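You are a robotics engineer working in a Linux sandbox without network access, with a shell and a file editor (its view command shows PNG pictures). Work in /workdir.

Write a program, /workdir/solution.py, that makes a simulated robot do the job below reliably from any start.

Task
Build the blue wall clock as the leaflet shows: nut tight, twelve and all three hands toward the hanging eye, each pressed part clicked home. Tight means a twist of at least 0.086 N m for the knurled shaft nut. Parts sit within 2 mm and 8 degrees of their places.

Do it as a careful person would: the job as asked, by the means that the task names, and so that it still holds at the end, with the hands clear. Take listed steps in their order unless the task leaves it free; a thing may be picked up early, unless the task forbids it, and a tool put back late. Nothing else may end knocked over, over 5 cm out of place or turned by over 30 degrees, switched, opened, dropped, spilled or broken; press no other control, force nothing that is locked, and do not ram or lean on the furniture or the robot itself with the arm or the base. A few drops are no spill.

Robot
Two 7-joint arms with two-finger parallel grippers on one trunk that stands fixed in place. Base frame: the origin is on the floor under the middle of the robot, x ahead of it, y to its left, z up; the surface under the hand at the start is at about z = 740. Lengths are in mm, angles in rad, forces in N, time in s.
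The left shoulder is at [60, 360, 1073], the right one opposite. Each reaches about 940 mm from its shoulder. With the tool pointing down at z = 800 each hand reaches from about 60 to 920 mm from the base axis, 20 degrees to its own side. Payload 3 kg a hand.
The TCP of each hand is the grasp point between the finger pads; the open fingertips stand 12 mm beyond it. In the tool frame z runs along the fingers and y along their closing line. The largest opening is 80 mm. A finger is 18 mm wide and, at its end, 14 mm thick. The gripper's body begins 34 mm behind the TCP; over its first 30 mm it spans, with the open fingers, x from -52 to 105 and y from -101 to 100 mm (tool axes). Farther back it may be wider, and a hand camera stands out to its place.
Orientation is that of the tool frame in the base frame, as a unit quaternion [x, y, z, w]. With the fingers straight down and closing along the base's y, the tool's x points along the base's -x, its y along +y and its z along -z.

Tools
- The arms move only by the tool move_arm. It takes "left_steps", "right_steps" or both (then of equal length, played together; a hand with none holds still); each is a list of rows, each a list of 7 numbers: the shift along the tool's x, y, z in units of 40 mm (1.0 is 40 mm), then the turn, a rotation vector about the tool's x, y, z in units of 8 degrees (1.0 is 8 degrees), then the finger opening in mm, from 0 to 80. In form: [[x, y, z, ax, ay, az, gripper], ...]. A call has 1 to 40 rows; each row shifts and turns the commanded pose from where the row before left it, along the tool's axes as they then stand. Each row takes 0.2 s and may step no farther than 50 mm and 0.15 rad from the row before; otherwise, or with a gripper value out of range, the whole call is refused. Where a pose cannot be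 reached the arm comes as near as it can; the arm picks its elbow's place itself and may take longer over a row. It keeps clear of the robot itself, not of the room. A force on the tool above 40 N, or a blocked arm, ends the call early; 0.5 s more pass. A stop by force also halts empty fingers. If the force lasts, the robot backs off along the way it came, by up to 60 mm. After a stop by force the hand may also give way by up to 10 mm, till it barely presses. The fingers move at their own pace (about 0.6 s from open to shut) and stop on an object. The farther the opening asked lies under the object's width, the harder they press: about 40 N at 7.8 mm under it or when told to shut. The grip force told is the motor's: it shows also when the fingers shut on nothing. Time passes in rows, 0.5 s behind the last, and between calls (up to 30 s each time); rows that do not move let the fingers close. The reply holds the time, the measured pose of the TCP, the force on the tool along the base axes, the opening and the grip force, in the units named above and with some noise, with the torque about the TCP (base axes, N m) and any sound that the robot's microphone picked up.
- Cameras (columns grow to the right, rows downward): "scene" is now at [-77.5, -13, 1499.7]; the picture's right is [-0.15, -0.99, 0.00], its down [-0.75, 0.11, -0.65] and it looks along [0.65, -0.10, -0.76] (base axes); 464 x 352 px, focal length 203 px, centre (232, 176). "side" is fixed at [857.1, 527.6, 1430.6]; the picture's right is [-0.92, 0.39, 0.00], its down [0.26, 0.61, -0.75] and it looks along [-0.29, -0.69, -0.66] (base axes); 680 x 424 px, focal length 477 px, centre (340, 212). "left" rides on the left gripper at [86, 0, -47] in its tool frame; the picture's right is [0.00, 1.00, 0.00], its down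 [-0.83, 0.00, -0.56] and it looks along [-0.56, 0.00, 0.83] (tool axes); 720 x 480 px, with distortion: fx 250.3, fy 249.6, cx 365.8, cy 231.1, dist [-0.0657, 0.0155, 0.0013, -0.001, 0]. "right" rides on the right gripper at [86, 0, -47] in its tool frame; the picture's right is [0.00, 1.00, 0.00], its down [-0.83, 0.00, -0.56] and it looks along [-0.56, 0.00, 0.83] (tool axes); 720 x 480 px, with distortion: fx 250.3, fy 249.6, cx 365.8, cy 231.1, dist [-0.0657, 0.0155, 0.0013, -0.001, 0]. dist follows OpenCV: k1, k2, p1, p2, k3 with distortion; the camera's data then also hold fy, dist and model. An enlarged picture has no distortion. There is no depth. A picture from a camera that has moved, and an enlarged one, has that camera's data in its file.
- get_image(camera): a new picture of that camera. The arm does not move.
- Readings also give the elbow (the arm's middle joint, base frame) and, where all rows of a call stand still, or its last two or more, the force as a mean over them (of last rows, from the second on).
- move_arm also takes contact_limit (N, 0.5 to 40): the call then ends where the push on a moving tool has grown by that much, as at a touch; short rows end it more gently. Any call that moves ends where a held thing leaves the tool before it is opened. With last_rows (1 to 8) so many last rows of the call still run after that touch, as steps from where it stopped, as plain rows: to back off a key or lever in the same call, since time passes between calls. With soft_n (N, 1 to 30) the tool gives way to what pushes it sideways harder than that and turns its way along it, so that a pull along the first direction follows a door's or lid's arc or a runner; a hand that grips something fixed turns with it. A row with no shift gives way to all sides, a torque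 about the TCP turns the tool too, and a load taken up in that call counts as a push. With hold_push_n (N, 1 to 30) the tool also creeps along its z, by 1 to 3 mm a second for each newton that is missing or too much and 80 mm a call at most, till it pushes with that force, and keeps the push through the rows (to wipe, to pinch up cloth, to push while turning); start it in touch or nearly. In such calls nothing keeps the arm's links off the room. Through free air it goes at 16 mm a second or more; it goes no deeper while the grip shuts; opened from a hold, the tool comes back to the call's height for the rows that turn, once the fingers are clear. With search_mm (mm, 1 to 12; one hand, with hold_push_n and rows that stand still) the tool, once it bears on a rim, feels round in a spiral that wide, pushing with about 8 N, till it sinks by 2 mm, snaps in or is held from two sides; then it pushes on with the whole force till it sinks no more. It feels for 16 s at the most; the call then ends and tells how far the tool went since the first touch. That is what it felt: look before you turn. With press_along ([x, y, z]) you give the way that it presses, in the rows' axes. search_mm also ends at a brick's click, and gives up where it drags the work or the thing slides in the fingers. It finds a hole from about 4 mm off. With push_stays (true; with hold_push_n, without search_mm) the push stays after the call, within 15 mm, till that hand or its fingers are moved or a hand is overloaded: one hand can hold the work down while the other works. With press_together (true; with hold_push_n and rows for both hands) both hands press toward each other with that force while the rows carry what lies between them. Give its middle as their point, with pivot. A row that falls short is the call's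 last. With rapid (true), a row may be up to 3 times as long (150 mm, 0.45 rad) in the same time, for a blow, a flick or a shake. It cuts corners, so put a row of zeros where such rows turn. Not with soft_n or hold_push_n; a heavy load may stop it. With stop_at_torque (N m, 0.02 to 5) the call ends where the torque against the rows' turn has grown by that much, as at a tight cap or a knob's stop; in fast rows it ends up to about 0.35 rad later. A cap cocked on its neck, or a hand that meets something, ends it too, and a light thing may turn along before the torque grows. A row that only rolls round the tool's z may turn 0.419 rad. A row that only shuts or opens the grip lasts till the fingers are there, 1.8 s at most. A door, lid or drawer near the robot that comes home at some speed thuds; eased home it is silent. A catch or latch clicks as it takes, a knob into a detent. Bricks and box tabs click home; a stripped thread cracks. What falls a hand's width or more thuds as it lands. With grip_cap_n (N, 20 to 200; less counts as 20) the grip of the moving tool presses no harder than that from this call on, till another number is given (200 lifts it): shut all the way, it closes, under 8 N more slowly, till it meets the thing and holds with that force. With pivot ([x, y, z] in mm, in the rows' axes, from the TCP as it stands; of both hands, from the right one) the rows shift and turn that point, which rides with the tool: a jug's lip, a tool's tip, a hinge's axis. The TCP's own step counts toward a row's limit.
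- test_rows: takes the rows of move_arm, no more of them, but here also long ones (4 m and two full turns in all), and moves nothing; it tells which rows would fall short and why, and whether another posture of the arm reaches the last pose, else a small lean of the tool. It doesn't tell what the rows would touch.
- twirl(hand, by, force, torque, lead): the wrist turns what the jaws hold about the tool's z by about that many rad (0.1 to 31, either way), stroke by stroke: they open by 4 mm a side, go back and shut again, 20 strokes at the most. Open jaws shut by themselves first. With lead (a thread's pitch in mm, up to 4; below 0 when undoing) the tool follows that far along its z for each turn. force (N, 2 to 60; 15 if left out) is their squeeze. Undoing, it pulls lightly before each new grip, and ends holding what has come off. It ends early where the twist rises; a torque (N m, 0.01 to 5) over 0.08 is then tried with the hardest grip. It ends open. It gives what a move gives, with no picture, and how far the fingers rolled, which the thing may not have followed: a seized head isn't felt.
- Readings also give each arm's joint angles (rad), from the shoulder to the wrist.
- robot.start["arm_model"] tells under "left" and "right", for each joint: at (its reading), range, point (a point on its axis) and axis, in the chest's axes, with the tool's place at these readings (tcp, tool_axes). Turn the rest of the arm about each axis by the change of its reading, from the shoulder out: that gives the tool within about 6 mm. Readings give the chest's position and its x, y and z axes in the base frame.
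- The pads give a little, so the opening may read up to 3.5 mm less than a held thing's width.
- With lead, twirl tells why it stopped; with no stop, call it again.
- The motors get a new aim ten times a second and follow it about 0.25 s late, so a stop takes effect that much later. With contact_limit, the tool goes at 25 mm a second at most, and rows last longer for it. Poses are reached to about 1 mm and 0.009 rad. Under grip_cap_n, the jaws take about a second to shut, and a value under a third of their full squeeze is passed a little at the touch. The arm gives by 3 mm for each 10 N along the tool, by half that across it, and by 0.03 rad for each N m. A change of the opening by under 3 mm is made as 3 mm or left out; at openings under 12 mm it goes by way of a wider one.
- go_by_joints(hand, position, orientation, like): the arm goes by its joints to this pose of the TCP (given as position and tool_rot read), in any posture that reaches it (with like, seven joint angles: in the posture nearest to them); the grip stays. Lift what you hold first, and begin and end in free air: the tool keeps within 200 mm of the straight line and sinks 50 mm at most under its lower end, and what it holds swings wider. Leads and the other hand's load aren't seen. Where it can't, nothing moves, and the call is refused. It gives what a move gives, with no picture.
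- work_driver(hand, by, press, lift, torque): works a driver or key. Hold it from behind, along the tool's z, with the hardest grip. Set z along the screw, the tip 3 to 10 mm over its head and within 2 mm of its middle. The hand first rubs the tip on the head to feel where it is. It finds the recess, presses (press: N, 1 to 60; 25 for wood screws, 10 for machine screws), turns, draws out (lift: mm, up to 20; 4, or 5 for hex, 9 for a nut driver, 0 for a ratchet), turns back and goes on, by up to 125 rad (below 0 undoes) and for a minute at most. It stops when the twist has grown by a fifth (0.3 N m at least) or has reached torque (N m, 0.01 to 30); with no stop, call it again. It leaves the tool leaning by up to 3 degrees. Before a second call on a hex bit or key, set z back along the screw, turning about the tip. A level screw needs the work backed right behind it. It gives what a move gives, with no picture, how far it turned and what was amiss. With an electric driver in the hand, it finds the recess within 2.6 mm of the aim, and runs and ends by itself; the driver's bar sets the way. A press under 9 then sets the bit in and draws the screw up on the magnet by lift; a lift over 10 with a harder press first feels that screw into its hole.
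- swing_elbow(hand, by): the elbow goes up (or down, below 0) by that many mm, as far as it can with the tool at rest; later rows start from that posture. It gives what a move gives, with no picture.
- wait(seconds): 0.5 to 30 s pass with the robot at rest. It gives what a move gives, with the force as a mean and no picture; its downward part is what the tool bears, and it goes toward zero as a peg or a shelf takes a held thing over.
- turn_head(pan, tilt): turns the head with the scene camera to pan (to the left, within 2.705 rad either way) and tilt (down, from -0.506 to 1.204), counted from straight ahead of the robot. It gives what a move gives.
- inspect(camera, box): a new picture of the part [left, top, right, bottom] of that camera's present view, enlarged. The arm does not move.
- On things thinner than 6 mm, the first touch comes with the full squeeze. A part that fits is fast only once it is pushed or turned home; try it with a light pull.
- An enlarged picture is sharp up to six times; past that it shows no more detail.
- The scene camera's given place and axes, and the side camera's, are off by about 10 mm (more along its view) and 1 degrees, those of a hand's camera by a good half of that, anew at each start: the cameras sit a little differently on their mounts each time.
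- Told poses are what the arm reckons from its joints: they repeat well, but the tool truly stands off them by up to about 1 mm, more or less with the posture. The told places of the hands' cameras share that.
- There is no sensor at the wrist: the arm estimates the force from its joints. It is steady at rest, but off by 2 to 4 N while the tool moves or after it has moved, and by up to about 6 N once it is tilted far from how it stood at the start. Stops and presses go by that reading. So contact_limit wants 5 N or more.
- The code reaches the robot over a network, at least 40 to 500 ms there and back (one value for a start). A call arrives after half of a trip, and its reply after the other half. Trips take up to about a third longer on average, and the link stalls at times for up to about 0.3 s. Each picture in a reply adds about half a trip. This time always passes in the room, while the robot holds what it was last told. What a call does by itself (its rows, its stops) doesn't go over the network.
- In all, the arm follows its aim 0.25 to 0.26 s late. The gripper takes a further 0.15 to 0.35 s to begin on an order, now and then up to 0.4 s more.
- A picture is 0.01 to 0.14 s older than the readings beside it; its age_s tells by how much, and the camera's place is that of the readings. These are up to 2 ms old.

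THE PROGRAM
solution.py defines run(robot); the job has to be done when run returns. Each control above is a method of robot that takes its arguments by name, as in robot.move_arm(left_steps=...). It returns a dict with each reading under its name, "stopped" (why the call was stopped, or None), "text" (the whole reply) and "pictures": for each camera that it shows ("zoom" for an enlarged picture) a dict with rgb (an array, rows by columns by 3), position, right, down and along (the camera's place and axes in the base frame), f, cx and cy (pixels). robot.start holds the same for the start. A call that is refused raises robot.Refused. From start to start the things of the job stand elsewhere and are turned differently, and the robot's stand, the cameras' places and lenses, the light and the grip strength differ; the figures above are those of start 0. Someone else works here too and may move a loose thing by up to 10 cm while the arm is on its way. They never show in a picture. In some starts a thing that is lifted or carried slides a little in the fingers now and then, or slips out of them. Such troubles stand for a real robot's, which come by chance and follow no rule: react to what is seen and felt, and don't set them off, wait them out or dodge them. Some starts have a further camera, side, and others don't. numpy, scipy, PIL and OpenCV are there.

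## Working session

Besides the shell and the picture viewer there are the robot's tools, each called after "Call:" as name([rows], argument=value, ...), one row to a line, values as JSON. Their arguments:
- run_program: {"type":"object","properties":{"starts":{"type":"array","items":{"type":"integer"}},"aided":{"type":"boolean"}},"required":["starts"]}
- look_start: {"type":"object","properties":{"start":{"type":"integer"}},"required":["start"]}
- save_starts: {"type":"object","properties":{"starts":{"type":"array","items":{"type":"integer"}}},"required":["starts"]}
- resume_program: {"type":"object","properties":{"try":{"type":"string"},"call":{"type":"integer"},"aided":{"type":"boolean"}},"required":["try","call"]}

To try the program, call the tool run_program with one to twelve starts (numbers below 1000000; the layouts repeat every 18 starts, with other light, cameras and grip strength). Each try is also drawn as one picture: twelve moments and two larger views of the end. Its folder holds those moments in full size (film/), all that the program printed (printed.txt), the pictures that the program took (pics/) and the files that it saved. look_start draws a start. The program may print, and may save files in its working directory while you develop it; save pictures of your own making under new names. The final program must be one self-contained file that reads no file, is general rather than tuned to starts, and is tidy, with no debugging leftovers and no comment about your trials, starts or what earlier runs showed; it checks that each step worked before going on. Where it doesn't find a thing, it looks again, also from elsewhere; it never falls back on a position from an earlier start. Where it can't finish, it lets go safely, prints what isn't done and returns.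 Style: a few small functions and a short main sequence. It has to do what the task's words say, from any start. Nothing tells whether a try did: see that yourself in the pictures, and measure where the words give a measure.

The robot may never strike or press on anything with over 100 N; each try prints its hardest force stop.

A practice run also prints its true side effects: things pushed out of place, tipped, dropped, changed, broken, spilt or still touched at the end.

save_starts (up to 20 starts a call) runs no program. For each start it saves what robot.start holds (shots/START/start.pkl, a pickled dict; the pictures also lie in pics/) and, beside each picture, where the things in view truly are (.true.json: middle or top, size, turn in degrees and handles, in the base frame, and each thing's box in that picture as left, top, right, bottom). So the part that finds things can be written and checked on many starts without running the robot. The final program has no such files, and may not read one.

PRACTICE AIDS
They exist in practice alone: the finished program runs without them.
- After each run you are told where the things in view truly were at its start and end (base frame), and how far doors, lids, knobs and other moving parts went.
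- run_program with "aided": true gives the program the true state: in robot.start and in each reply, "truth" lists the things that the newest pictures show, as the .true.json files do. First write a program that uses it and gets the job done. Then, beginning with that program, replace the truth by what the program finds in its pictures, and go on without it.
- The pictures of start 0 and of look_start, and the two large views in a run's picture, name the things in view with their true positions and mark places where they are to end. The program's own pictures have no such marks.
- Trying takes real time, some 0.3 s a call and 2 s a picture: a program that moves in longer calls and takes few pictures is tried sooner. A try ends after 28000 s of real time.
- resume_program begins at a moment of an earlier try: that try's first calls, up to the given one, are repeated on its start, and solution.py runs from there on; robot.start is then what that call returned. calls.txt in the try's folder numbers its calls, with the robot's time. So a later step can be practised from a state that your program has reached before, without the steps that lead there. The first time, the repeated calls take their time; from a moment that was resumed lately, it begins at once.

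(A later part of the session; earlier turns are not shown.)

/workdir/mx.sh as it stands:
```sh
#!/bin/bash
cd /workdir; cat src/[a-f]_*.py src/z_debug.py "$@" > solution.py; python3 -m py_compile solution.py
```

```bash
cd /workdir && cat src/f_steps.py
```

```text
# ---------------------------------------------------------------- the steps

WEIGHT_ON_NUT = 10


def holding(arm, part, m):
    """The pose of the tool that brings the part in its fingers to a pose."""
    tool = m @ inv(arm.grasp)
    return tool if part.size > 25 and 1.2 < slant_of(tool) < 45 else upright(tool, m[:3, 3])


def grab(bench, part, plan, deeper=0.0):
    """Takes a part in the fingers where it lies."""
    arm, grip = bench.use(plan.arm), plan.grip
    arm.opening = float(grip.opening)
    seen = sight_up(arm, part, plan.first, part.grip_at(plan.first, grip))
    part.pose = min((seen @ twin for twin in part.twins), key=lambda m: angle_between(m, plan.first))
    if grip not in part.fit_grips() or angle_between(part.pose, plan.first) > 25:
        raise Trouble('it lies otherwise than thought')
    goal = raised(part.grip_at(part.pose, grip), -deeper)
    foot = carry(part.pose, part.outline)[:, 2].min()
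    arm.move(raised(goal, 13))
    arm.settle(raised(goal, 13))
    arm.lower(arm.tool[2, 3] - goal[2, 3], 3, 8)
    if arm.tool[2, 3] > max(goal[2, 3] + 3.5, foot + TIP + 2):
        raise Trouble('the fingers do not get down beside it')
    if arm.force[2] > 6:
        arm.ease()
    arm.take(part, grip)


def room_needed(bench, part, takings):
    """The least shift of the clock after which an arm can bring a part into it."""
    def serves(frame, reach):
        plan = best_plan(takings, part, frame)
        return plan.cost < OUT_OF_REACH and plan.placer.span(plan.last) < reach

    if not serves(bench.case.pose, REACH - 10):
        for reach, shift in itertools.product((REACH - 35, REACH - 15), SHIFTS):
            if bench.has_room(bench.case, pose(*shift) @ bench.case.pose) and serves(pose(*shift) @ bench.case.pose, reach):
                return pose(*shift)


def draw_nearer(bench, shift):
    """Slides the clock over the mat, held by its wall."""
    bench.find_clock(-yaw_of(bench.case.pose))
    handle = bench.dial if bench.dial.inside else bench.case
    handle.pose = bench.seat(handle)
    plan = best_plan(bench.takings(handle), handle, shift @ bench.case.pose)
    grab(bench, handle, plan)
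    plan.arm.move(shift @ plan.arm.tool, step=6, contact_limit=15)
    bench.case.pose = level(plan.arm.tool @ plan.arm.grasp) @ inv(handle.seat)
    plan.arm.release()


def way_out(bench, part):
    """How to draw a part to where it can be taken: the arm, the tool's pose on it, and the shift."""
    points, obstacles, grip = carry(part.pose, part.outline), bench.obstacles(part), part.grips[0]
    obstacles = obstacles[obstacles[:, 2] > points[:, 2].min() + 2]
    stages = lambda shift: [pose(*share * shift[:3, 3]) for share in (0.25, 0.5, 0.75, 1)]

    def crowding(shift):
        ends = [part.grip_at(shift @ level(part.pose) @ twin, grip) for twin in part.twins]
        gaps = cdist(np.vstack([carry(stage, points) for stage in stages(shift)])[:, :2], obstacles[:, :2]).min(1)
        hits = min(in_the_way(end, obstacles, grip.width, grip.opening + 4) for end in ends)
        return 100 * math.sqrt(hits) + 1000 * np.exp(-gaps / 3).mean() + norm(shift[:3, 3])

    def hindrance(tool, shift):
        hits = sum(in_the_way(stage @ tool, obstacles, 0, 0) for stage in (pose(), *stages(shift)))
        return 300 * math.sqrt(hits) + 200 * part.failures_at(tool) + 10 * norm((tool - part.pose)[:2, 3])

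    shifts = [pose(*carry(pose(yaw=way), (length, 0, 0))) for way in range(0, 360, 30) for length in (8, 16, 32)]
    tools = [tool_down((*part.pose[:2, 3], points[:, 2].max() + TIP), yaw) @ pose(x, y)
             for yaw in range(0, 360, 30) for x in (0, 4, 8) for y in (0, -11, 11)]
    ways = [(cost + hindrance(tool, shift), tool, shift)
            for cost, shift in sorted(zip(map(crowding, shifts), shifts), key=lambda pair: pair[0])[:8] for tool in tools]
    return min(((cost + arm.effort(tool) + arm.effort(shift @ tool), arm, tool, shift)
                for cost, tool, shift in sorted(ways, key=lambda way: way[0])[:200] for arm in bench.arms), key=lambda way: way[0])[1:]


def draw_out(bench, part):
    """Draws a fallen part into the open, under the shut fingertips."""
    arm, tool, shift = way_out(bench, part)
    bench.use(arm).opening = 0.0
    arm.travel(raised(tool, 30))
    arm.settle(raised(tool, 10))
    arm.lower(16, 2)
    part.missed.append(tool)
    if arm.tool[2, 3] < tool[2, 3] + 3:
        arm.move(shift @ arm.tool, step=3, hold_push_n=5)
    arm.ease()
    arm.lift(45)


def pick(bench, part):
    if not part.fit_grips():
        raise Trouble('it lies so that it cannot be taken')
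    shift = room_needed(bench, part, bench.takings(part))
    if shift is not None:
        draw_nearer(bench, shift)
    plan = best_plan(bench.takings(part), part, bench.case.pose)
    arm = bench.use(plan.arm)
    if part.size < 60 and not plan.grip.then:
        bench.find_clock(yaw_of(plan.last) - yaw_of(bench.case.pose))
    part.missed.append(part.grip_at(plan.first, plan.grip))
    grab(bench, part, plan, min(1.0, 0.5 * (len(part.missed) - 1)))
    part.source, part.doubt, part.home = part.pose, 0, False
    see_in_hand(arm, part)
    arm.lift(9, step=3)
    part.missed.pop()


def lay_down(arm, part, m):
    """Lays the part in the fingers down at a pose."""
    arm.travel(raised(holding(arm, part, m), 20))
    arm.lower(21)
    part.pose = m
    arm.release()


def hand_over(bench, part):
    """Holds a part out sideways for the other hand to take."""
    giver, taker, grip = bench.arm, bench.arm.other, bench.arm.hold.then
    giver.travel(giver.stand_by())
    giver.move(tool_down(MEETING, yaw_of(giver.tool)) @ pose(pitch=-90))
    part.pose = min((giver.tool @ giver.grasp @ twin for twin in part.twins),
                    key=lambda m: (m @ grip.pose)[:3, 1] @ giver.tool[:3, 1])
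    taker.opening = float(grip.opening)
    taker.travel(taker.stand_by())
    try:
        taker.move(back(part.pose @ grip.pose, 90), back(part.pose @ grip.pose, 20))
        taker.settle(back(part.pose @ grip.pose, 9))
        taker.move(back(part.pose @ grip.pose, -1.5 * (grip.fits and not grip.then)), step=1.5, contact_limit=6)
        taker.take(part, grip)
        giver.grasp, bench.arm, bench.above = None, taker, None
    finally:
        idle = bench.arm.other
        idle.grip(24)
        for arm in (idle, bench.arm):
            arm.move(back(arm.tool, 60), arm.stand_by())
            arm.unwind()


def bring_over(bench, part, fresh):
    """Carries a part low to a hair over its seat, and returns that seat in the clock's frame."""
    arm = bench.arm
    seat = inv(bench.case.pose) @ min(part.ways_in(bench.case.pose), key=lambda m: arm.effort(m @ inv(arm.grasp)))
    over = lambda height: holding(arm, part, raised(bench.case.pose @ seat, height))
    if part.size > 60 or not fresh:
        bench.find_clock(yaw_of(over(0)) - yaw_of(bench.case.pose))
        see_in_hand(arm, part)
    clear = TABLE + 61 + arm.grasp[2, 3]
    arm.travel(over(max(part.hover + 6, clear - over(0)[2, 3])), clear)
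    if part.size < 60 and not bench.see_clock(1, 0, earlier=bench.above) and (fresh or not part.rolls):
        raise Trouble('the clock is not where it was')
    see_in_hand(arm, part)
    arm.move(over(part.hover))
    arm.settle(over(part.hover), arm.grasp[:3, 3])
    return seat


def askew(bench, part, m):
    """By how much a part at a pose is turned from its seat."""
    return wrap(yaw_of(m) - yaw_of(bench.seat(part)), part.period or 1)


def turn_to_twelve(bench, part):
    """Turns a hand that is on its shaft after the clock, which gives way a little while the shaft is felt for."""
    arm = bench.arm
    if bench.see_clock(4, 15):
        arm.move(arm.tool @ pose(yaw=askew(bench, part, arm.tool @ arm.grasp)))


def insert(bench, part, fresh):
    """Brings the part in the fingers to its seat, feels for the way in, and lets it go."""
    arm = bench.arm
    seat = bring_over(bench, part, fresh)
    height = lambda: (arm.tool @ arm.grasp - bench.case.pose @ seat)[2, 3]
    amiss = lambda: height() > part.rim + part.soft or part.tight and height() < -3.5
    bench.ear.snapped = False
    if not part.tight:
        arm.lower(part.hover + 1.5)
    if height() > part.rim:
        arm.stay(1, hold_push_n=8, search_mm=3)
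    if amiss() and not bench.ear.snapped:
        see_in_hand(arm, part)
        if amiss():
            raise Trouble('it did not go in')
    if part.tight:
        turn_to_twelve(bench, part)
        arm.press()
    part.pose = arm.tool @ arm.grasp
    arm.release()
    part.inside, part.home = True, bench.ear.snapped


def push(bench, part, firmly=True):
    """Presses on a part with the fingertips till it snaps, or only touches it down; tells whether it snapped."""
    point, opening = part.push
    options = [(arm, part.seat @ raised(tool_down(point, yaw), TIP)) for arm in bench.arms for yaw in (90, -90)]
    arm, tool = min(options, key=lambda o: o[0].effort(bench.case.pose @ o[1]) + 8 * (o[0] is not bench.arm))
    bench.use(arm).opening = float(opening)
    bench.find_clock(yaw_of(tool))
    arm.travel(raised(bench.case.pose @ tool, 25), 0)
    arm.settle(raised(bench.case.pose @ tool, 13))
    bench.ear.snapped = False
    arm.lower(15)
    if firmly:
        arm.press()
    arm.ease()
    arm.lift(35)
    return bench.ear.snapped


def click_home(bench, part):
    """Presses a part home, and the movement again if the push near the dial's rim has levered it out of its catch."""
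    for _ in range(2):
        if bench.ear.owed:
            part.home |= push(bench, part)
        if bench.ear.owed and part.home and bench.dial.inside and part is not bench.bezel:
            push(bench, bench.dial)
    if not part.home:
        raise Trouble('it has not clicked')
    bench.ear.owed = 0


def screw_down(bench, nut):
    """Turns the nut, pressing so that the clock stays, till the hardest grip slips down it or the clock gives way."""
    arm = bench.arm
    for _ in range(14):
        start = arm.pointing_down(carry(bench.seat(nut), (0, 0, 14.8)), 150 * arm.hand - 50)
        arm.opening = 28.0
        arm.travel(raised(start, 3), 0)
        arm.settle(start)
        arm.grip(0, grip_cap_n=200)
        arm.stay(0.8, hold_push_n=WEIGHT_ON_NUT)
        if abs(arm.width - nut.grips[0].width) > 2:
            raise Missing('the fingers did not close on it')
        heading, nut.home = yaw_of(bench.case.pose), True
        for _ in range(4):
            height = arm.tool[2, 3]
            if not arm.play([(0, 0, 0, 0, 0, 75 / 8 / 5)] * 5, hold_push_n=WEIGHT_ON_NUT):
                raise Trouble('the wrist has stopped')
            if not bench.see_clock(3, 40, -35):
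                raise Trouble('the dial is not seen')
            if height - arm.tool[2, 3] > 1.2 or wrap(heading - yaw_of(bench.case.pose)) > 12:
                return arm.release(12)
        arm.ease()
        arm.grip(28)
    raise Trouble('it does not get tight')


def height_in_seat(bench, part):
    """Looks how far over its seat a part lies, if need be once more from above; infinite if it is not seen there."""
    for again in (False, True):
        if again or part is bench.bezel or not bench.see_clock(4):
            bench.find_clock(yaw_of(bench.arm.tool) - yaw_of(bench.case.pose))
        seat = bench.seat(part)
        m, agree, _ = see(bench.arm, part, raised(seat, part.rim / 2), 1, 25 if part.tight else 5,
                          depth=2 + part.rim / 2, side=0.3)
        x, y, z = (inv(seat) @ m)[:3, 3]
        placed_right = math.hypot(x, y) < 2.5 and (part.tight or abs(askew(bench, part, m)) < 6)
        if placed_right and agree > SURE + (-0.1 if part.clicks else 0.1):
            part.pose = m
            return z
    return math.inf


def check(bench, part):
    height = height_in_seat(bench, part)
    if height == math.inf:
        raise Missing('it is not seen in its seat')
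    return height


def fasten(bench, part):
    """Makes a part fast that has been put into its place."""
    if part is bench.nut:
        if check(bench, part) < 4 and part.astray and not part.home:
            part.pose, part.inside, part.astray = part.pose @ pose(z=5.5) @ FLIP, False, False
            raise Trouble('it slides over the thread, so it is upside down')
        screw_down(bench, part)
        if check(bench, part) > 2.3:
            raise Trouble('it is not down yet')
    elif part.clicks:
        check(bench, part)
        if bench.ear.owed:
            click_home(bench, part)
            check(bench, part)
        if part.tight and abs(askew(bench, part, part.pose)) > 8:
            raise Trouble('it does not point to twelve')
    elif height_in_seat(bench, part) > 1.2:
        push(bench, part, firmly=False)
        if check(bench, part) > 4:
            part.inside = False
            raise Trouble('it hangs on the shaft')


def recover(bench, part, troubles):
    """Gets clear after a step has failed, and finds out where the part is."""
    arm, afresh = bench.arm, len(troubles) % 3 == 0
    over_seat = lambda: norm((part.pose - bench.seat(part))[:2, 3]) < 3 + 7 * part.home and part is not bench.dial
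    arm.read(arm.robot.wait(seconds=0.6))
    part.home |= part.clicks and not bench.ear.owed
    if arm.holds():
        arm.ease()
        arm.lift(30)
        if afresh:
            lay_down(arm, part, part.source)
        return
    slipped = arm.grasp is not None
    if slipped:
        part.pose = arm.tool @ arm.grasp
    arm.release()
    if slipped and over_seat():
        part.inside = True
    elif slipped or afresh or isinstance(troubles[-1], Missing) or part.astray and not part.inside:
        bench.find_again(part)
        for _ in range(2):
            if part.drags and not over_seat() and bench.hemmed_in(part):
                draw_out(bench, part)
                bench.find_again(part)
        part.inside = over_seat() and part.home


def advance(bench, part):
    """Brings a part into its place, or a stage nearer to it."""
    fresh = not bench.arm.holds()
    if fresh:
        pick(bench, part)
    if bench.arm.hold.then:
        hand_over(bench, part)
    elif bench.arm.hold.fits:
        insert(bench, part, fresh)
    else:
        lay_down(bench.arm, part, bench.free_place(part))


def build_in(bench, part):
    """Puts a part into the clock and makes it fast; a step that fails is tried again."""
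    troubles = []
    bench.ear.owed += part.clicks
    while len(troubles) < 11:
        try:
            if troubles:
                recover(bench, part, troubles)
            while not part.inside:
                advance(bench, part)
            fasten(bench, part)
            return bench.built.append(part)
        except Trouble as trouble:
            print(f'{part.name}: {trouble}')
            troubles.append(trouble)
    raise Stuck(f'the {part.name} is not fast in its place')


def withdraw(bench):
    """Lays down what is still in the fingers and takes the hand away."""
    with contextlib.suppress(Trouble):
        if bench.arm.holds():
            bench.arm.lift(30)
            lay_down(bench.arm, bench.loose()[0], bench.loose()[0].source)
    with contextlib.suppress(Trouble):
        bench.arm.release()
        bench.arm.park()


def run(robot):
    bench = Bench(robot)
    try:
        bench.survey()
        for part in bench.loose():
            build_in(bench, part)
        print('The clock is built.')
    except (Trouble, Stuck, robot.Refused) as reason:
        print(f'Stopped: {reason}. Not done:', ', '.join(part.name for part in bench.parts if part not in bench.built))
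    withdraw(bench)
```

```bash
cd /workdir && ./mx.sh y10.py && diff -rq src src_027
```

```text
(no output)
```

Call:
run_program(starts=[504,505,506,507,508,509,510,511,512,513,514,515], aided=true)

```text
start 504: the program ran to its end; ended at 1040 s after 835 calls; force stops 3, the hardest at 40 N; side effects: none; picture: runs/027_start504/film.png
truly, at the start (base frame, mm): wooden clock case middle [750.0, -16.0, 751.0], turned -106.0 degrees; rubber shaft washer middle [560.0, 171.0, 760.0], turned -90.0 degrees; blue dial pan middle [715.0, 158.0, 760.0], turned -83.0 degrees; brass shaft washer middle [561.0, 116.0, 760.0], turned -90.0 degrees; quartz clock movement middle [579.0, -30.0, 759.0], turned 17.0 degrees; clock battery middle [458.0, 83.0, 747.0], turned -90.0 degrees; knurled shaft nut middle [561.0, 61.0, 762.0], turned -90.0 degrees; hour stud middle [554.0, -120.0, 761.0], turned -79.0 degrees; hour stud middle [510.0, -129.0, 761.0], turned -79.0 degrees; hour stud middle [562.0, -164.0, 761.0], turned -79.0 degrees; hour stud middle [519.0, -172.0, 761.0], turned -79.0 degrees; short clock hand middle [544.0, -221.0, 760.0], turned -79.0 degrees; long clock hand middle [563.0, -274.0, 760.0], turned -79.0 degrees; sweep hand middle [571.0, -328.0, 761.0], turned -79.0 degrees; glazed clock bezel middle [724.0, -310.0, 747.0], turned -89.0 degrees; washer board middle [560.0, 161.0, 750.0], turned -90.0 degrees
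truly, at the end (base frame, mm): wooden clock case middle [712.0, -21.0, 751.0], turned -112.0 degrees; rubber shaft washer middle [699.0, -16.0, 763.0], turned -112.0 degrees; blue dial pan middle [699.0, -16.0, 772.0], turned -112.0 degrees; brass shaft washer middle [699.0, -16.0, 766.0], turned -112.0 degrees; quartz clock movement middle [704.0, -18.0, 764.0], turned -112.0 degrees; clock battery middle [681.0, -9.0, 755.0], turned -111.0 degrees; knurled shaft nut middle [699.0, -16.0, 769.0], turned -142.0 degrees; hour stud middle [651.0, 3.0, 766.0], turned -128.0 degrees; hour stud middle [680.0, -63.0, 766.0], turned 35.0 degrees; hour stud middle [718.0, 32.0, 766.0], turned -143.0 degrees; hour stud middle [746.0, -35.0, 766.0], turned -119.0 degrees; short clock hand middle [713.0, -22.0, 775.0], turned -112.0 degrees; long clock hand middle [721.0, -25.0, 778.0], turned -112.0 degrees; sweep hand middle [718.0, -23.0, 782.0], turned -111.0 degrees; glazed clock bezel middle [699.0, -16.0, 782.0], turned -111.0 degrees; damaged dark wheel middle [620.0, -520.0, 787.0], turned -90.0 degrees
movement: it has left the fingers
stud at 3: injected
short hand: the fingers did not close on it
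sweep hand: injected
The clock is built.

start 505: the program ran to its end; ended at 1472 s after 958 calls; force stops 1, the hardest at 40 N; side effects: none; picture: runs/027_start505/film.png
truly, at the start (base frame, mm): wooden clock case middle [644.0, 10.0, 751.0], turned -83.0 degrees; rubber shaft washer middle [464.0, 222.0, 760.0], turned -88.0 degrees; blue dial pan middle [636.0, 198.0, 760.0], turned -78.0 degrees; brass shaft washer middle [466.0, 167.0, 760.0], turned -88.0 degrees; quartz clock movement middle [478.0, 29.0, 759.0], turned -87.0 degrees; clock battery middle [416.0, 348.0, 754.0], turned 90.0 degrees; knurled shaft nut middle [468.0, 112.0, 762.0], turned -88.0 degrees; hour stud middle [498.0, -48.0, 761.0], turned -95.0 degrees; hour stud middle [454.0, -44.0, 761.0], turned -95.0 degrees; hour stud middle [494.0, -92.0, 761.0], turned -95.0 degrees; hour stud middle [450.0, -88.0, 761.0], turned -95.0 degrees; short clock hand middle [460.0, -142.0, 760.0], turned -95.0 degrees; long clock hand middle [464.0, -198.0, 760.0], turned -95.0 degrees; sweep hand middle [456.0, -252.0, 761.0], turned -95.0 degrees; glazed clock bezel middle [649.0, -227.0, 747.0], turned 120.0 degrees; hands board middle [466.0, -158.0, 750.0], turned -95.0 degrees
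truly, at the end (base frame, mm): wooden clock case middle [657.0, 17.0, 751.0], turned -85.0 degrees; rubber shaft washer middle [643.0, 16.0, 763.0], turned -114.0 degrees; blue dial pan middle [644.0, 16.0, 772.0], turned -85.0 degrees; brass shaft washer middle [644.0, 16.0, 766.0], turned -96.0 degrees; quartz clock movement middle [649.0, 17.0, 764.0], turned -85.0 degrees; clock battery middle [625.0, 15.0, 754.0], turned -85.0 degrees; knurled shaft nut middle [644.0, 16.0, 769.0], turned 177.0 degrees; hour stud middle [648.0, -35.0, 766.0], turned -135.0 degrees; hour stud middle [418.0, 499.0, 745.0], turned 1.0 degrees; hour stud middle [695.0, 20.0, 766.0], turned -49.0 degrees; hour stud middle [640.0, 67.0, 766.0], turned -131.0 degrees; short clock hand middle [658.0, 17.0, 775.0], turned -86.0 degrees; long clock hand middle [667.0, 18.0, 778.0], turned -86.0 degrees; sweep hand middle [664.0, 19.0, 782.0], turned -82.0 degrees; glazed clock bezel middle [644.0, 16.0, 782.0], turned -85.0 degrees; knurled pillar nut middle [585.0, -573.0, 827.0], turned -90.0 degrees
flip failed it has left the fingers
stud at 6: injected
stud at 6: the fingers did not close on it
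stud at 6: the fingers did not close on it
stud at 6: it is not where it was
stud at 6: the fingers did not close on it
stud at 6: the fingers did not close on it
stud at 6: it is not where it was
stud at 6: the fingers did not close on it
stud at 6: the fingers did not close on it
stud at 6: it is not where it was
stud at 6: the fingers did not close on it
GAVE UP stud at 6 the stud at 6 is not fast in its place
stud at 9: injected
long hand: injected
The clock is built.

start 506: the program ran to its end; ended at 799 s after 587 calls; force stops 6, the hardest at 47 N; side effects: none; picture: runs/027_start506/film.png
truly, at the start (base frame, mm): wooden clock case middle [674.0, 213.0, 751.0], turned 85.0 degrees; rubber shaft washer middle [480.0, 388.0, 760.0], turned -97.0 degrees; blue dial pan middle [717.0, 404.0, 760.0], turned -78.0 degrees; brass shaft washer middle [473.0, 333.0, 760.0], turned -97.0 degrees; quartz clock movement middle [482.0, 185.0, 759.0], turned 7.0 degrees; clock battery middle [567.0, 469.0, 747.0], turned 160.0 degrees; knurled shaft nut middle [466.0, 279.0, 762.0], turned -97.0 degrees; hour stud middle [507.0, 83.0, 761.0], turned -85.0 degrees; hour stud middle [463.0, 79.0, 761.0], turned -85.0 degrees; hour stud middle [511.0, 39.0, 761.0], turned -85.0 degrees; hour stud middle [467.0, 35.0, 761.0], turned -85.0 degrees; short clock hand middle [486.0, -16.0, 760.0], turned -85.0 degrees; long clock hand middle [499.0, -70.0, 760.0], turned -85.0 degrees; sweep hand middle [500.0, -126.0, 761.0], turned -85.0 degrees; glazed clock bezel middle [678.0, -28.0, 747.0], turned 81.0 degrees; hands board middle [494.0, -31.0, 750.0], turned -85.0 degrees
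truly, at the end (base frame, mm): wooden clock case middle [708.0, 160.0, 751.0], turned 101.0 degrees; rubber shaft washer middle [672.0, 167.0, 746.0], turned -14.0 degrees; blue dial pan middle [717.0, 404.0, 760.0], turned -78.0 degrees; brass shaft washer middle [473.0, 333.0, 760.0], turned -97.0 degrees; quartz clock movement middle [716.0, 162.0, 764.0], turned 101.0 degrees; clock battery middle [739.0, 167.0, 754.0], turned 101.0 degrees; knurled shaft nut middle [466.0, 279.0, 762.0], turned -97.0 degrees; hour stud middle [507.0, 83.0, 761.0], turned -85.0 degrees; hour stud middle [463.0, 79.0, 761.0], turned -85.0 degrees; hour stud middle [511.0, 39.0, 761.0], turned -85.0 degrees; hour stud middle [467.0, 35.0, 761.0], turned -85.0 degrees; short clock hand middle [486.0, -16.0, 760.0], turned -85.0 degrees; long clock hand middle [499.0, -70.0, 760.0], turned -85.0 degrees; sweep hand middle [500.0, -126.0, 761.0], turned -85.0 degrees; glazed clock bezel middle [678.0, -28.0, 747.0], turned 81.0 degrees; train bridge middle [635.0, -510.0, 818.0], turned -90.0 degrees
rubber washer: injected
rubber washer: it is not seen in its seat
rubber washer: it lies otherwise than thought
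rubber washer: it lies otherwise than thought
rubber washer: the fingers do not get down beside it
rubber washer: it lies otherwise than thought
rubber washer: it lies otherwise than thought
rubber washer: it lies otherwise than thought
rubber washer: the fingers do not get down beside it
rubber washer: the fingers do not get down beside it
rubber washer: it lies otherwise than thought
Stopped: the rubber washer is not fast in its place. Not done: rubber washer, dial, brass washer, nut, stud at 12, stud at 3, stud at 6, stud at 9, short hand, long hand, sweep hand, bezel

start 507: the program ran to its end; ended at 932 s after 798 calls; force stops 0; side effects: none; picture: runs/027_start507/film.png
truly, at the start (base frame, mm): wooden clock case middle [571.0, 7.0, 751.0], turned -94.0 degrees; rubber shaft washer middle [407.0, 195.0, 760.0], turned -90.0 degrees; blue dial pan middle [556.0, 197.0, 760.0], turned -81.0 degrees; brass shaft washer middle [407.0, 140.0, 760.0], turned -90.0 degrees; quartz clock movement middle [407.0, -16.0, 759.0], turned 170.0 degrees; clock battery middle [321.0, 297.0, 747.0], turned 7.0 degrees; knurled shaft nut middle [407.0, 85.0, 762.0], turned -90.0 degrees; hour stud middle [393.0, -142.0, 761.0], turned -78.0 degrees; hour stud middle [350.0, -152.0, 761.0], turned -78.0 degrees; hour stud middle [402.0, -185.0, 761.0], turned -78.0 degrees; hour stud middle [359.0, -195.0, 761.0], turned -78.0 degrees; short clock hand middle [384.0, -243.0, 760.0], turned -78.0 degrees; long clock hand middle [404.0, -295.0, 760.0], turned -78.0 degrees; sweep hand middle [412.0, -350.0, 761.0], turned -78.0 degrees; glazed clock bezel middle [568.0, -237.0, 747.0], turned -92.0 degrees; dial rest middle [556.0, 197.0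, 746.0], turned -81.0 degrees
truly, at the end (base frame, mm): wooden clock case middle [580.0, 6.0, 751.0], turned -95.0 degrees; rubber shaft washer middle [566.0, 7.0, 763.0], turned -111.0 degrees; blue dial pan middle [566.0, 7.0, 772.0], turned -96.0 degrees; brass shaft washer middle [567.0, 7.0, 766.0], turned -112.0 degrees; quartz clock movement middle [571.0, 6.0, 764.0], turned -96.0 degrees; clock battery middle [548.0, 9.0, 754.0], turned -96.0 degrees; knurled shaft nut middle [566.0, 7.0, 769.0], turned -116.0 degrees; hour stud middle [516.0, 12.0, 766.0], turned -114.0 degrees; hour stud middle [572.0, 58.0, 766.0], turned -24.0 degrees; hour stud middle [561.0, -44.0, 766.0], turned 118.0 degrees; hour stud middle [617.0, 2.0, 766.0], turned -23.0 degrees; short clock hand middle [581.0, 6.0, 775.0], turned -96.0 degrees; long clock hand middle [590.0, 5.0, 778.0], turned -96.0 degrees; sweep hand middle [586.0, 5.0, 782.0], turned -96.0 degrees; glazed clock bezel middle [566.0, 7.0, 782.0], turned -96.0 degrees; damaged dark wheel middle [470.0, -520.0, 787.0], turned -90.0 degrees
nut: injected
stud at 3: injected
long hand: injected
bezel: injected
The clock is built.

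start 508: the program ran to its end; ended at 1161 s after 949 calls; force stops 1, the hardest at 40 N; side effects: none; picture: runs/027_start508/film.png
truly, at the start (base frame, mm): wooden clock case middle [646.0, -2.0, 751.0], turned -87.0 degrees; rubber shaft washer middle [465.0, 188.0, 760.0], turned -92.0 degrees; blue dial pan middle [612.0, 159.0, 760.0], turned -101.0 degrees; brass shaft washer middle [463.0, 133.0, 760.0], turned -92.0 degrees; quartz clock movement middle [640.0, -161.0, 759.0], turned -174.0 degrees; clock battery middle [403.0, 152.0, 747.0], turned -97.0 degrees; knurled shaft nut middle [462.0, 78.0, 762.0], turned -92.0 degrees; hour stud middle [473.0, -64.0, 761.0], turned -89.0 degrees; hour stud middle [429.0, -65.0, 761.0], turned -89.0 degrees; hour stud middle [474.0, -108.0, 761.0], turned -89.0 degrees; hour stud middle [430.0, -109.0, 761.0], turned -89.0 degrees; short clock hand middle [446.0, -161.0, 760.0], turned -89.0 degrees; long clock hand middle [456.0, -216.0, 760.0], turned -89.0 degrees; sweep hand middle [453.0, -271.0, 761.0], turned -89.0 degrees; glazed clock bezel middle [716.0, -325.0, 747.0], turned 23.0 degrees; dial rest middle [612.0, 159.0, 746.0], turned -101.0 degrees
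truly, at the end (base frame, mm): wooden clock case middle [646.0, -6.0, 751.0], turned -86.0 degrees; rubber shaft washer middle [633.0, -7.0, 763.0], turned -118.0 degrees; blue dial pan middle [632.0, -8.0, 772.0], turned -86.0 degrees; brass shaft washer middle [632.0, -7.0, 766.0], turned -105.0 degrees; quartz clock movement middle [637.0, -7.0, 764.0], turned -86.0 degrees; clock battery middle [613.0, -9.0, 755.0], turned -87.0 degrees; knurled shaft nut middle [632.0, -7.0, 769.0], turned -122.0 degrees; hour stud middle [683.0, -4.0, 766.0], turned -73.0 degrees; hour stud middle [582.0, -11.0, 766.0], turned -130.0 degrees; hour stud middle [636.0, -58.0, 766.0], turned 16.0 degrees; hour stud middle [629.0, 43.0, 766.0], turned -26.0 degrees; short clock hand middle [647.0, -6.0, 775.0], turned -86.0 degrees; long clock hand middle [656.0, -6.0, 778.0], turned -86.0 degrees; sweep hand middle [652.0, -6.0, 782.0], turned -86.0 degrees; glazed clock bezel middle [632.0, -8.0, 782.0], turned 94.0 degrees; damaged dark wheel middle [520.0, -520.0, 787.0], turned -90.0 degrees
battery: injected
battery: the fingers do not get down beside it
battery: the fingers do not get down beside it
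dial: it is not where it was
nut: injected
nut: it lies otherwise than thought
stud at 12: injected
stud at 12: it has left the fingers
stud at 3: injected
bezel: it lies otherwise than thought
The clock is built.

start 509: the program ran to its end; ended at 1531 s after 951 calls; force stops 0; side effects: none; picture: runs/027_start509/film.png
truly, at the start (base frame, mm): wooden clock case middle [729.0, 135.0, 751.0], turned -90.0 degrees; rubber shaft washer middle [548.0, 343.0, 760.0], turned -87.0 degrees; blue dial pan middle [725.0, 360.0, 760.0], turned -76.0 degrees; brass shaft washer middle [551.0, 288.0, 760.0], turned -87.0 degrees; quartz clock movement middle [585.0, 115.0, 759.0], turned -34.0 degrees; clock battery middle [588.0, 513.0, 747.0], turned 81.0 degrees; knurled shaft nut middle [553.0, 233.0, 762.0], turned -87.0 degrees; hour stud middle [540.0, 11.0, 761.0], turned -89.0 degrees; hour stud middle [496.0, 9.0, 761.0], turned -89.0 degrees; hour stud middle [542.0, -33.0, 761.0], turned -89.0 degrees; hour stud middle [498.0, -35.0, 761.0], turned -89.0 degrees; short clock hand middle [514.0, -87.0, 760.0], turned -89.0 degrees; long clock hand middle [524.0, -142.0, 760.0], turned -89.0 degrees; sweep hand middle [522.0, -197.0, 761.0], turned -89.0 degrees; glazed clock bezel middle [774.0, -80.0, 747.0], turned -174.0 degrees; washer board middle [549.0, 333.0, 750.0], turned -87.0 degrees
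truly, at the end (base frame, mm): wooden clock case middle [739.0, 141.0, 751.0], turned -94.0 degrees; rubber shaft washer middle [725.0, 142.0, 763.0], turned -108.0 degrees; blue dial pan middle [726.0, 142.0, 772.0], turned -94.0 degrees; brass shaft washer middle [725.0, 142.0, 766.0], turned -87.0 degrees; quartz clock movement middle [731.0, 142.0, 764.0], turned -94.0 degrees; clock battery middle [707.0, 143.0, 755.0], turned -93.0 degrees; knurled shaft nut middle [726.0, 142.0, 769.0], turned -75.0 degrees; hour stud middle [675.0, 145.0, 766.0], turned -59.0 degrees; hour stud middle [729.0, 193.0, 766.0], turned -137.0 degrees; hour stud middle [722.0, 91.0, 766.0], turned -137.0 degrees; hour stud middle [761.0, 135.0, 771.0], turned -47.0 degrees; short clock hand middle [740.0, 141.0, 775.0], turned -94.0 degrees; long clock hand middle [749.0, 141.0, 778.0], turned -92.0 degrees; sweep hand middle [746.0, 141.0, 782.0], turned -92.0 degrees; glazed clock bezel middle [726.0, 142.0, 782.0], turned 86.0 degrees; knurled pillar nut middle [685.0, -473.0, 827.0], turned -90.0 degrees
nut: injected
nut: it lies otherwise than thought
stud at 12: injected
stud at 12: it is not seen in its seat
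stud at 12: the right arm did not get through
stud at 12: the right arm did not get through
stud at 12: the right arm did not get through
stud at 12: the right arm did not get through
stud at 12: the right arm did not get through
stud at 12: the right arm did not get through
stud at 12: it is not where it was
stud at 12: the right arm did not get through
stud at 12: the right arm did not get through
GAVE UP stud at 12 the stud at 12 is not fast in its place
long hand: injected
sweep hand: injected
sweep hand: it is not seen in its seat
The clock is built.

start 510: the program crashed; ended at 339 s after 279 calls; force stops 0; side effects: none; picture: runs/027_start510/film.png
truly, at the start (base frame, mm): wooden clock case middle [743.0, 90.0, 751.0], turned -74.0 degrees; rubber shaft washer middle [549.0, 394.0, 760.0], turned -91.0 degrees; blue dial pan middle [766.0, 330.0, 760.0], turned -105.0 degrees; brass shaft washer middle [548.0, 339.0, 760.0], turned -91.0 degrees; quartz clock movement middle [585.0, 121.0, 759.0], turned -81.0 degrees; clock battery middle [597.0, 397.0, 756.0], turned 13.0 degrees; knurled shaft nut middle [547.0, 284.0, 762.0], turned -91.0 degrees; hour stud middle [544.0, 15.0, 761.0], turned -88.0 degrees; hour stud middle [500.0, 14.0, 761.0], turned -88.0 degrees; hour stud middle [545.0, -29.0, 761.0], turned -88.0 degrees; hour stud middle [501.0, -30.0, 761.0], turned -88.0 degrees; short clock hand middle [518.0, -83.0, 760.0], turned -88.0 degrees; long clock hand middle [529.0, -137.0, 760.0], turned -88.0 degrees; sweep hand middle [528.0, -192.0, 761.0], turned -88.0 degrees; glazed clock bezel middle [733.0, -154.0, 747.0], turned 128.0 degrees; hands board middle [526.0, -97.0, 750.0], turned -88.0 degrees
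truly, at the end (base frame, mm): wooden clock case middle [744.0, 87.0, 751.0], turned -73.0 degrees; rubber shaft washer middle [731.0, 84.0, 763.0], turned -119.0 degrees; blue dial pan middle [731.0, 83.0, 772.0], turned -73.0 degrees; brass shaft washer middle [731.0, 84.0, 766.0], turned -119.0 degrees; quartz clock movement middle [736.0, 85.0, 764.0], turned -73.0 degrees; clock battery middle [713.0, 78.0, 755.0], turned -73.0 degrees; knurled shaft nut middle [653.0, 163.0, 743.0], turned -99.0 degrees; hour stud middle [544.0, 15.0, 761.0], turned -88.0 degrees; hour stud middle [500.0, 14.0, 761.0], turned -88.0 degrees; hour stud middle [545.0, -29.0, 761.0], turned -88.0 degrees; hour stud middle [501.0, -30.0, 761.0], turned -88.0 degrees; short clock hand middle [518.0, -83.0, 760.0], turned -88.0 degrees; long clock hand middle [529.0, -137.0, 760.0], turned -88.0 degrees; sweep hand middle [528.0, -192.0, 761.0], turned -88.0 degrees; glazed clock bezel middle [733.0, -154.0, 747.0], turned 128.0 degrees; dial rest middle [766.0, 330.0, 746.0], turned -105.0 degrees
movement: injected
nut: injected
Traceback (most recent call last):
  File "solution.py", line 1678, in run
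    try: main(Spy(robot))
         ~~~~^^^^^^^^^^^^
  File "solution.py", line 1715, in main
    _run(robot)
    ~~~~^^^^^^^
  File "solution.py", line 1562, in run
    build_in(bench, part)
    ~~~~~~~~^^^^^^^^^^^^^
  File "solution.py", line 1710, in injected
    inner(bench, part)
    ~~~~~^^^^^^^^^^^^^
  File "solution.py", line 1641, in g
    out = f(bench, *a, **k)
  File "solution.py", line 1537, in build_in
    advance(bench, part)
    ~~~~~~~^^^^^^^^^^^^^
  File "solution.py", line 1519, in advance
    pick(bench, part)
    ~~~~^^^^^^^^^^^^^
  File "solution.py", line 1295, in pick
    grab(bench, part, plan, min(1.0, 0.5 * (len(part.missed) - 1)))
    ~~~~^^^^^^^^^^^^^^^^^^^^^^^^^^^^^^^^^^^^^^^^^^^^^^^^^^^^^^^^^^^
  File "solution.py", line 1641, in g
    out = f(bench, *a, **k)
  File "solution.py", line 1205, in grab
    seen = sight_up(arm, part, plan.first, part.grip_at(plan.first, grip))
  File "solution.py", line 967, in sight_up
    m = reconcile(part, [above, beside], [first, second])
  File "solution.py", line 952, in reconcile
    found.append(locate(sights, starts[1], (1, 1, 2), part.slack(), lies, patience=part.patience()))
                 ~~~~~~^^^^^^^^^^^^^^^^^^^^^^^^^^^^^^^^^^^^^^^^^^^^^^^^^^^^^^^^^^^^^^^^^^^^^^^^^^^^
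  File "solution.py", line 300, in locate
    poses[:, :3, 3] += np.tile(shifts, (len(turns), 1))
    ~~~~~^^^^^^^^^^
IndexError: too many indices for array: array is 1-dimensional, but 3 were indexed

start 511: the program ran to its end; ended at 1223 s after 878 calls; force stops 0; side effects: none; picture: runs/027_start511/film.png
truly, at the start (base frame, mm): wooden clock case middle [596.0, 42.0, 751.0], turned -104.0 degrees; rubber shaft washer middle [407.0, 245.0, 760.0], turned -90.0 degrees; blue dial pan middle [585.0, 228.0, 760.0], turned -77.0 degrees; brass shaft washer middle [407.0, 190.0, 760.0], turned -90.0 degrees; quartz clock movement middle [404.0, 46.0, 759.0], turned -144.0 degrees; clock battery middle [323.0, 342.0, 747.0], turned 23.0 degrees; knurled shaft nut middle [407.0, 135.0, 762.0], turned -90.0 degrees; hour stud middle [412.0, -42.0, 761.0], turned -86.0 degrees; hour stud middle [416.0, -85.0, 761.0], turned -86.0 degrees; short clock hand middle [390.0, -140.0, 760.0], turned -86.0 degrees; long clock hand middle [403.0, -195.0, 760.0], turned -86.0 degrees; sweep hand middle [403.0, -250.0, 761.0], turned -86.0 degrees; glazed clock bezel middle [631.0, -214.0, 747.0], turned -174.0 degrees; dial rest middle [585.0, 228.0, 746.0], turned -77.0 degrees; washer board middle [407.0, 235.0, 750.0], turned -90.0 degrees; leaflet middle [817.0, 111.0, 873.0], turned -92.0 degrees
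truly, at the end (base frame, mm): wooden clock case middle [594.0, 44.0, 751.0], turned -106.0 degrees; rubber shaft washer middle [581.0, 48.0, 763.0], turned -121.0 degrees; blue dial pan middle [581.0, 48.0, 772.0], turned -106.0 degrees; brass shaft washer middle [581.0, 48.0, 766.0], turned -93.0 degrees; quartz clock movement middle [586.0, 47.0, 764.0], turned -105.0 degrees; clock battery middle [562.0, 53.0, 754.0], turned -104.0 degrees; knurled shaft nut middle [581.0, 48.0, 769.0], turned -120.0 degrees; hour stud middle [567.0, -1.0, 766.0], turned -145.0 degrees; hour stud middle [532.0, 62.0, 766.0], turned -42.0 degrees; hour stud middle [630.0, 34.0, 766.0], turned -56.0 degrees; hour stud middle [595.0, 97.0, 766.0], turned -102.0 degrees; short clock hand middle [595.0, 44.0, 775.0], turned -105.0 degrees; long clock hand middle [603.0, 42.0, 778.0], turned -106.0 degrees; sweep hand middle [600.0, 43.0, 782.0], turned -105.0 degrees; glazed clock bezel middle [581.0, 48.0, 782.0], turned -106.0 degrees; knurled pillar nut middle [535.0, -573.0, 827.0], turned -90.0 degrees
battery: injected
battery: it is not where it was
stud at 9: injected
short hand: injected
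short hand: the fingers did not close on it
long hand: injected
The clock is built.

start 512: the program ran to its end; ended at 904 s after 694 calls; force stops 1, the hardest at 43 N; side effects: none; picture: runs/027_start512/film.png
truly, at the start (base frame, mm): wooden clock case middle [672.0, 117.0, 751.0], turned 148.0 degrees; rubber shaft washer middle [446.0, 400.0, 760.0], turned -100.0 degrees; blue dial pan middle [654.0, 353.0, 760.0], turned -120.0 degrees; brass shaft washer middle [436.0, 346.0, 760.0], turned -100.0 degrees; quartz clock movement middle [432.0, 200.0, 759.0], turned -76.0 degrees; clock battery middle [385.0, 504.0, 747.0], turned -161.0 degrees; knurled shaft nut middle [426.0, 292.0, 762.0], turned -100.0 degrees; hour stud middle [489.0, 110.0, 761.0], turned -95.0 degrees; hour stud middle [446.0, 114.0, 761.0], turned -95.0 degrees; hour stud middle [485.0, 66.0, 761.0], turned -95.0 degrees; hour stud middle [442.0, 70.0, 761.0], turned -95.0 degrees; short clock hand middle [451.0, 16.0, 760.0], turned -95.0 degrees; long clock hand middle [455.0, -40.0, 760.0], turned -95.0 degrees; sweep hand middle [447.0, -94.0, 761.0], turned -95.0 degrees; glazed clock bezel middle [739.0, -111.0, 747.0], turned 156.0 degrees; hands board middle [457.0, 0.0, 750.0], turned -95.0 degrees
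truly, at the end (base frame, mm): wooden clock case middle [673.0, 126.0, 751.0], turned 149.0 degrees; rubber shaft washer middle [680.0, 137.0, 763.0], turned -109.0 degrees; blue dial pan middle [680.0, 138.0, 772.0], turned 149.0 degrees; brass shaft washer middle [680.0, 138.0, 766.0], turned -118.0 degrees; quartz clock movement middle [677.0, 133.0, 764.0], turned 149.0 degrees; clock battery middle [690.0, 154.0, 754.0], turned 148.0 degrees; knurled shaft nut middle [680.0, 138.0, 769.0], turned -130.0 degrees; hour stud middle [636.0, 164.0, 766.0], turned -96.0 degrees; hour stud middle [706.0, 181.0, 766.0], turned -6.0 degrees; hour stud middle [653.0, 94.0, 766.0], turned -6.0 degrees; hour stud middle [723.0, 111.0, 766.0], turned -96.0 degrees; short clock hand middle [672.0, 125.0, 775.0], turned 148.0 degrees; long clock hand middle [668.0, 118.0, 778.0], turned 149.0 degrees; sweep hand middle [670.0, 121.0, 782.0], turned 149.0 degrees; glazed clock bezel middle [680.0, 138.0, 782.0], turned 148.0 degrees; train bridge middle [585.0, -510.0, 818.0], turned -90.0 degrees
bezel: injected
The clock is built.

start 513: the program ran to its end; ended at 1612 s after 982 calls; force stops 0; side effects: none; picture: runs/027_start513/film.png
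truly, at the start (base frame, mm): wooden clock case middle [701.0, 29.0, 751.0], turned -82.0 degrees; rubber shaft washer middle [501.0, 265.0, 760.0], turned -80.0 degrees; blue dial pan middle [707.0, 221.0, 760.0], turned -92.0 degrees; brass shaft washer middle [510.0, 211.0, 760.0], turned -80.0 degrees; quartz clock movement middle [696.0, 349.0, 759.0], turned -69.0 degrees; clock battery middle [425.0, 389.0, 747.0], turned -97.0 degrees; knurled shaft nut middle [519.0, 157.0, 762.0], turned -80.0 degrees; hour stud middle [560.0, 47.0, 761.0], turned -91.0 degrees; hour stud middle [516.0, 48.0, 761.0], turned -91.0 degrees; hour stud middle [559.0, 3.0, 761.0], turned -91.0 degrees; hour stud middle [515.0, 4.0, 761.0], turned -91.0 degrees; short clock hand middle [529.0, -50.0, 760.0], turned -91.0 degrees; long clock hand middle [537.0, -105.0, 760.0], turned -91.0 degrees; sweep hand middle [532.0, -160.0, 761.0], turned -91.0 degrees; glazed clock bezel middle [690.0, -171.0, 747.0], turned 75.0 degrees; washer board middle [503.0, 255.0, 750.0], turned -80.0 degrees
truly, at the end (base frame, mm): wooden clock case middle [708.0, 31.0, 751.0], turned -84.0 degrees; rubber shaft washer middle [695.0, 29.0, 763.0], turned -17.0 degrees; blue dial pan middle [695.0, 29.0, 772.0], turned -84.0 degrees; brass shaft washer middle [695.0, 29.0, 766.0], turned -90.0 degrees; quartz clock movement middle [700.0, 30.0, 764.0], turned -84.0 degrees; clock battery middle [676.0, 27.0, 754.0], turned -84.0 degrees; knurled shaft nut middle [695.0, 29.0, 769.0], turned -107.0 degrees; hour stud middle [644.0, 24.0, 766.0], turned 40.0 degrees; hour stud middle [700.0, -22.0, 766.0], turned -143.0 degrees; hour stud middle [690.0, 80.0, 766.0], turned -145.0 degrees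; hour stud middle [746.0, 34.0, 766.0], turned -40.0 degrees; short clock hand middle [709.0, 31.0, 775.0], turned -85.0 degrees; long clock hand middle [718.0, 32.0, 778.0], turned -84.0 degrees; sweep hand middle [715.0, 32.0, 782.0], turned -83.0 degrees; glazed clock bezel middle [695.0, 29.0, 782.0], turned 95.0 degrees; damaged dark wheel middle [570.0, -470.0, 787.0], turned -90.0 degrees
movement: injected
movement: it is not seen in its seat
rubber washer: injected
rubber washer: it has left the fingers
stud at 3: injected
stud at 6: injected
stud at 6: it is not seen in its seat
stud at 6: the fingers did not close on it
stud at 6: the fingers do not get down beside it
stud at 6: the fingers do not get down beside it
The clock is built.

start 514: the program ran to its end; ended at 2235 s after 1362 calls; force stops 2, the hardest at 40 N; side effects: bc stud3 on the floor; picture: runs/027_start514/film.png
truly, at the start (base frame, mm): wooden clock case middle [799.0, 24.0, 751.0], turned -91.0 degrees; rubber shaft washer middle [606.0, 294.0, 760.0], turned -105.0 degrees; blue dial pan middle [804.0, 201.0, 760.0], turned -119.0 degrees; brass shaft washer middle [592.0, 241.0, 760.0], turned -105.0 degrees; quartz clock movement middle [637.0, -2.0, 759.0], turned 165.0 degrees; clock battery middle [553.0, 271.0, 756.0], turned -83.0 degrees; knurled shaft nut middle [577.0, 188.0, 762.0], turned -105.0 degrees; hour stud middle [590.0, -81.0, 761.0], turned -91.0 degrees; hour stud middle [546.0, -80.0, 761.0], turned -91.0 degrees; hour stud middle [590.0, -125.0, 761.0], turned -91.0 degrees; hour stud middle [546.0, -124.0, 761.0], turned -91.0 degrees; short clock hand middle [560.0, -177.0, 760.0], turned -91.0 degrees; long clock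 hand middle [568.0, -233.0, 760.0], turned -91.0 degrees; sweep hand middle [563.0, -288.0, 761.0], turned -91.0 degrees; glazed clock bezel middle [792.0, -224.0, 747.0], turned -46.0 degrees; washer board middle [604.0, 285.0, 750.0], turned -105.0 degrees
truly, at the end (base frame, mm): wooden clock case middle [678.0, 42.0, 751.0], turned -92.0 degrees; rubber shaft washer middle [664.0, 42.0, 763.0], turned -96.0 degrees; blue dial pan middle [664.0, 42.0, 772.0], turned -91.0 degrees; brass shaft washer middle [664.0, 42.0, 766.0], turned -124.0 degrees; quartz clock movement middle [669.0, 42.0, 764.0], turned -92.0 degrees; clock battery middle [645.0, 43.0, 755.0], turned -92.0 degrees; knurled shaft nut middle [664.0, 42.0, 769.0], turned -141.0 degrees; hour stud middle [663.0, -9.0, 766.0], turned -61.0 degrees; hour stud middle [613.0, 43.0, 766.0], turned -107.0 degrees; hour stud middle [715.0, 41.0, 766.0], turned -46.0 degrees; hour stud middle [449.0, -169.0, 5.0], turned -68.0 degrees; short clock hand middle [578.0, -168.0, 760.0], turned -88.0 degrees; long clock hand middle [584.0, -232.0, 753.0], turned -91.0 degrees; sweep hand middle [586.0, -279.0, 761.0], turned -90.0 degrees; glazed clock bezel middle [792.0, -224.0, 747.0], turned -46.0 degrees; damaged dark wheel middle [670.0, -470.0, 787.0], turned -90.0 degrees
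movement: it has left the fingers
rubber washer: injected
rubber washer: it is not seen in its seat
rubber washer: it has left the fingers
nut: injected
stud at 12: injected
stud at 12: it has left the fingers
stud at 12: it is not where it was
stud at 12: it is not where it was
stud at 12: it is not where it was
stud at 12: it is not where it was
stud at 12: it is not where it was
stud at 12: it is not where it was
stud at 12: the fingers did not close on it
stud at 3: it is not where it was
stud at 6: it is not where it was
stud at 6: injected
stud at 9: it is not where it was
stud at 9: it is not where it was
stud at 9: it is not where it was
stud at 9: the fingers did not close on it
stud at 9: it is not where it was
stud at 9: it is not where it was
stud at 9: the fingers did not close on it
stud at 9: the fingers did not close on it
stud at 9: the fingers did not close on it
stud at 9: the fingers did not close on it
stud at 9: the fingers did not close on it
Stopped: the stud at 9 is not fast in its place. Not done: stud at 9, short hand, long hand, sweep hand, bezel

start 515: the program ran to its end; ended at 1066 s after 813 calls; force stops 0; side effects: none; picture: runs/027_start515/film.png
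truly, at the start (base frame, mm): wooden clock case middle [765.0, 64.0, 751.0], turned -86.0 degrees; rubber shaft washer middle [547.0, 230.0, 760.0], turned -80.0 degrees; blue dial pan middle [761.0, 248.0, 760.0], turned -94.0 degrees; brass shaft washer middle [556.0, 176.0, 760.0], turned -80.0 degrees; quartz clock movement middle [543.0, -3.0, 759.0], turned -135.0 degrees; clock battery middle [595.0, 170.0, 756.0], turned -90.0 degrees; knurled shaft nut middle [566.0, 122.0, 762.0], turned -80.0 degrees; hour stud middle [569.0, -92.0, 761.0], turned -87.0 degrees; hour stud middle [526.0, -95.0, 761.0], turned -87.0 degrees; hour stud middle [572.0, -136.0, 761.0], turned -87.0 degrees; hour stud middle [528.0, -139.0, 761.0], turned -87.0 degrees; short clock hand middle [545.0, -191.0, 760.0], turned -87.0 degrees; long clock hand middle [557.0, -245.0, 760.0], turned -87.0 degrees; sweep hand middle [556.0, -300.0, 761.0], turned -87.0 degrees; glazed clock bezel middle [736.0, -150.0, 747.0], turned -41.0 degrees; washer board middle [549.0, 220.0, 750.0], turned -80.0 degrees
truly, at the end (base frame, mm): wooden clock case middle [703.0, 44.0, 751.0], turned -92.0 degrees; rubber shaft washer middle [689.0, 45.0, 763.0], turned -98.0 degrees; blue dial pan middle [690.0, 45.0, 772.0], turned -93.0 degrees; brass shaft washer middle [689.0, 45.0, 766.0], turned -101.0 degrees; quartz clock movement middle [694.0, 45.0, 764.0], turned -92.0 degrees; clock battery middle [670.0, 46.0, 754.0], turned -93.0 degrees; knurled shaft nut middle [689.0, 45.0, 769.0], turned -116.0 degrees; hour stud middle [639.0, 47.0, 766.0], turned -44.0 degrees; hour stud middle [692.0, 96.0, 766.0], turned -94.0 degrees; hour stud middle [687.0, -6.0, 766.0], turned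 -86.0 degrees; hour stud middle [741.0, 43.0, 766.0], turned -44.0 degrees; short clock hand middle [704.0, 44.0, 775.0], turned -93.0 degrees; long clock hand middle [713.0, 44.0, 778.0], turned -93.0 degrees; sweep hand middle [709.0, 44.0, 782.0], turned -92.0 degrees; glazed clock bezel middle [690.0, 45.0, 782.0], turned 88.0 degrees; damaged dark wheel middle [620.0, -470.0, 787.0], turned -90.0 degrees
battery: injected
stud at 3: injected
stud at 9: injected
The clock is built.
```

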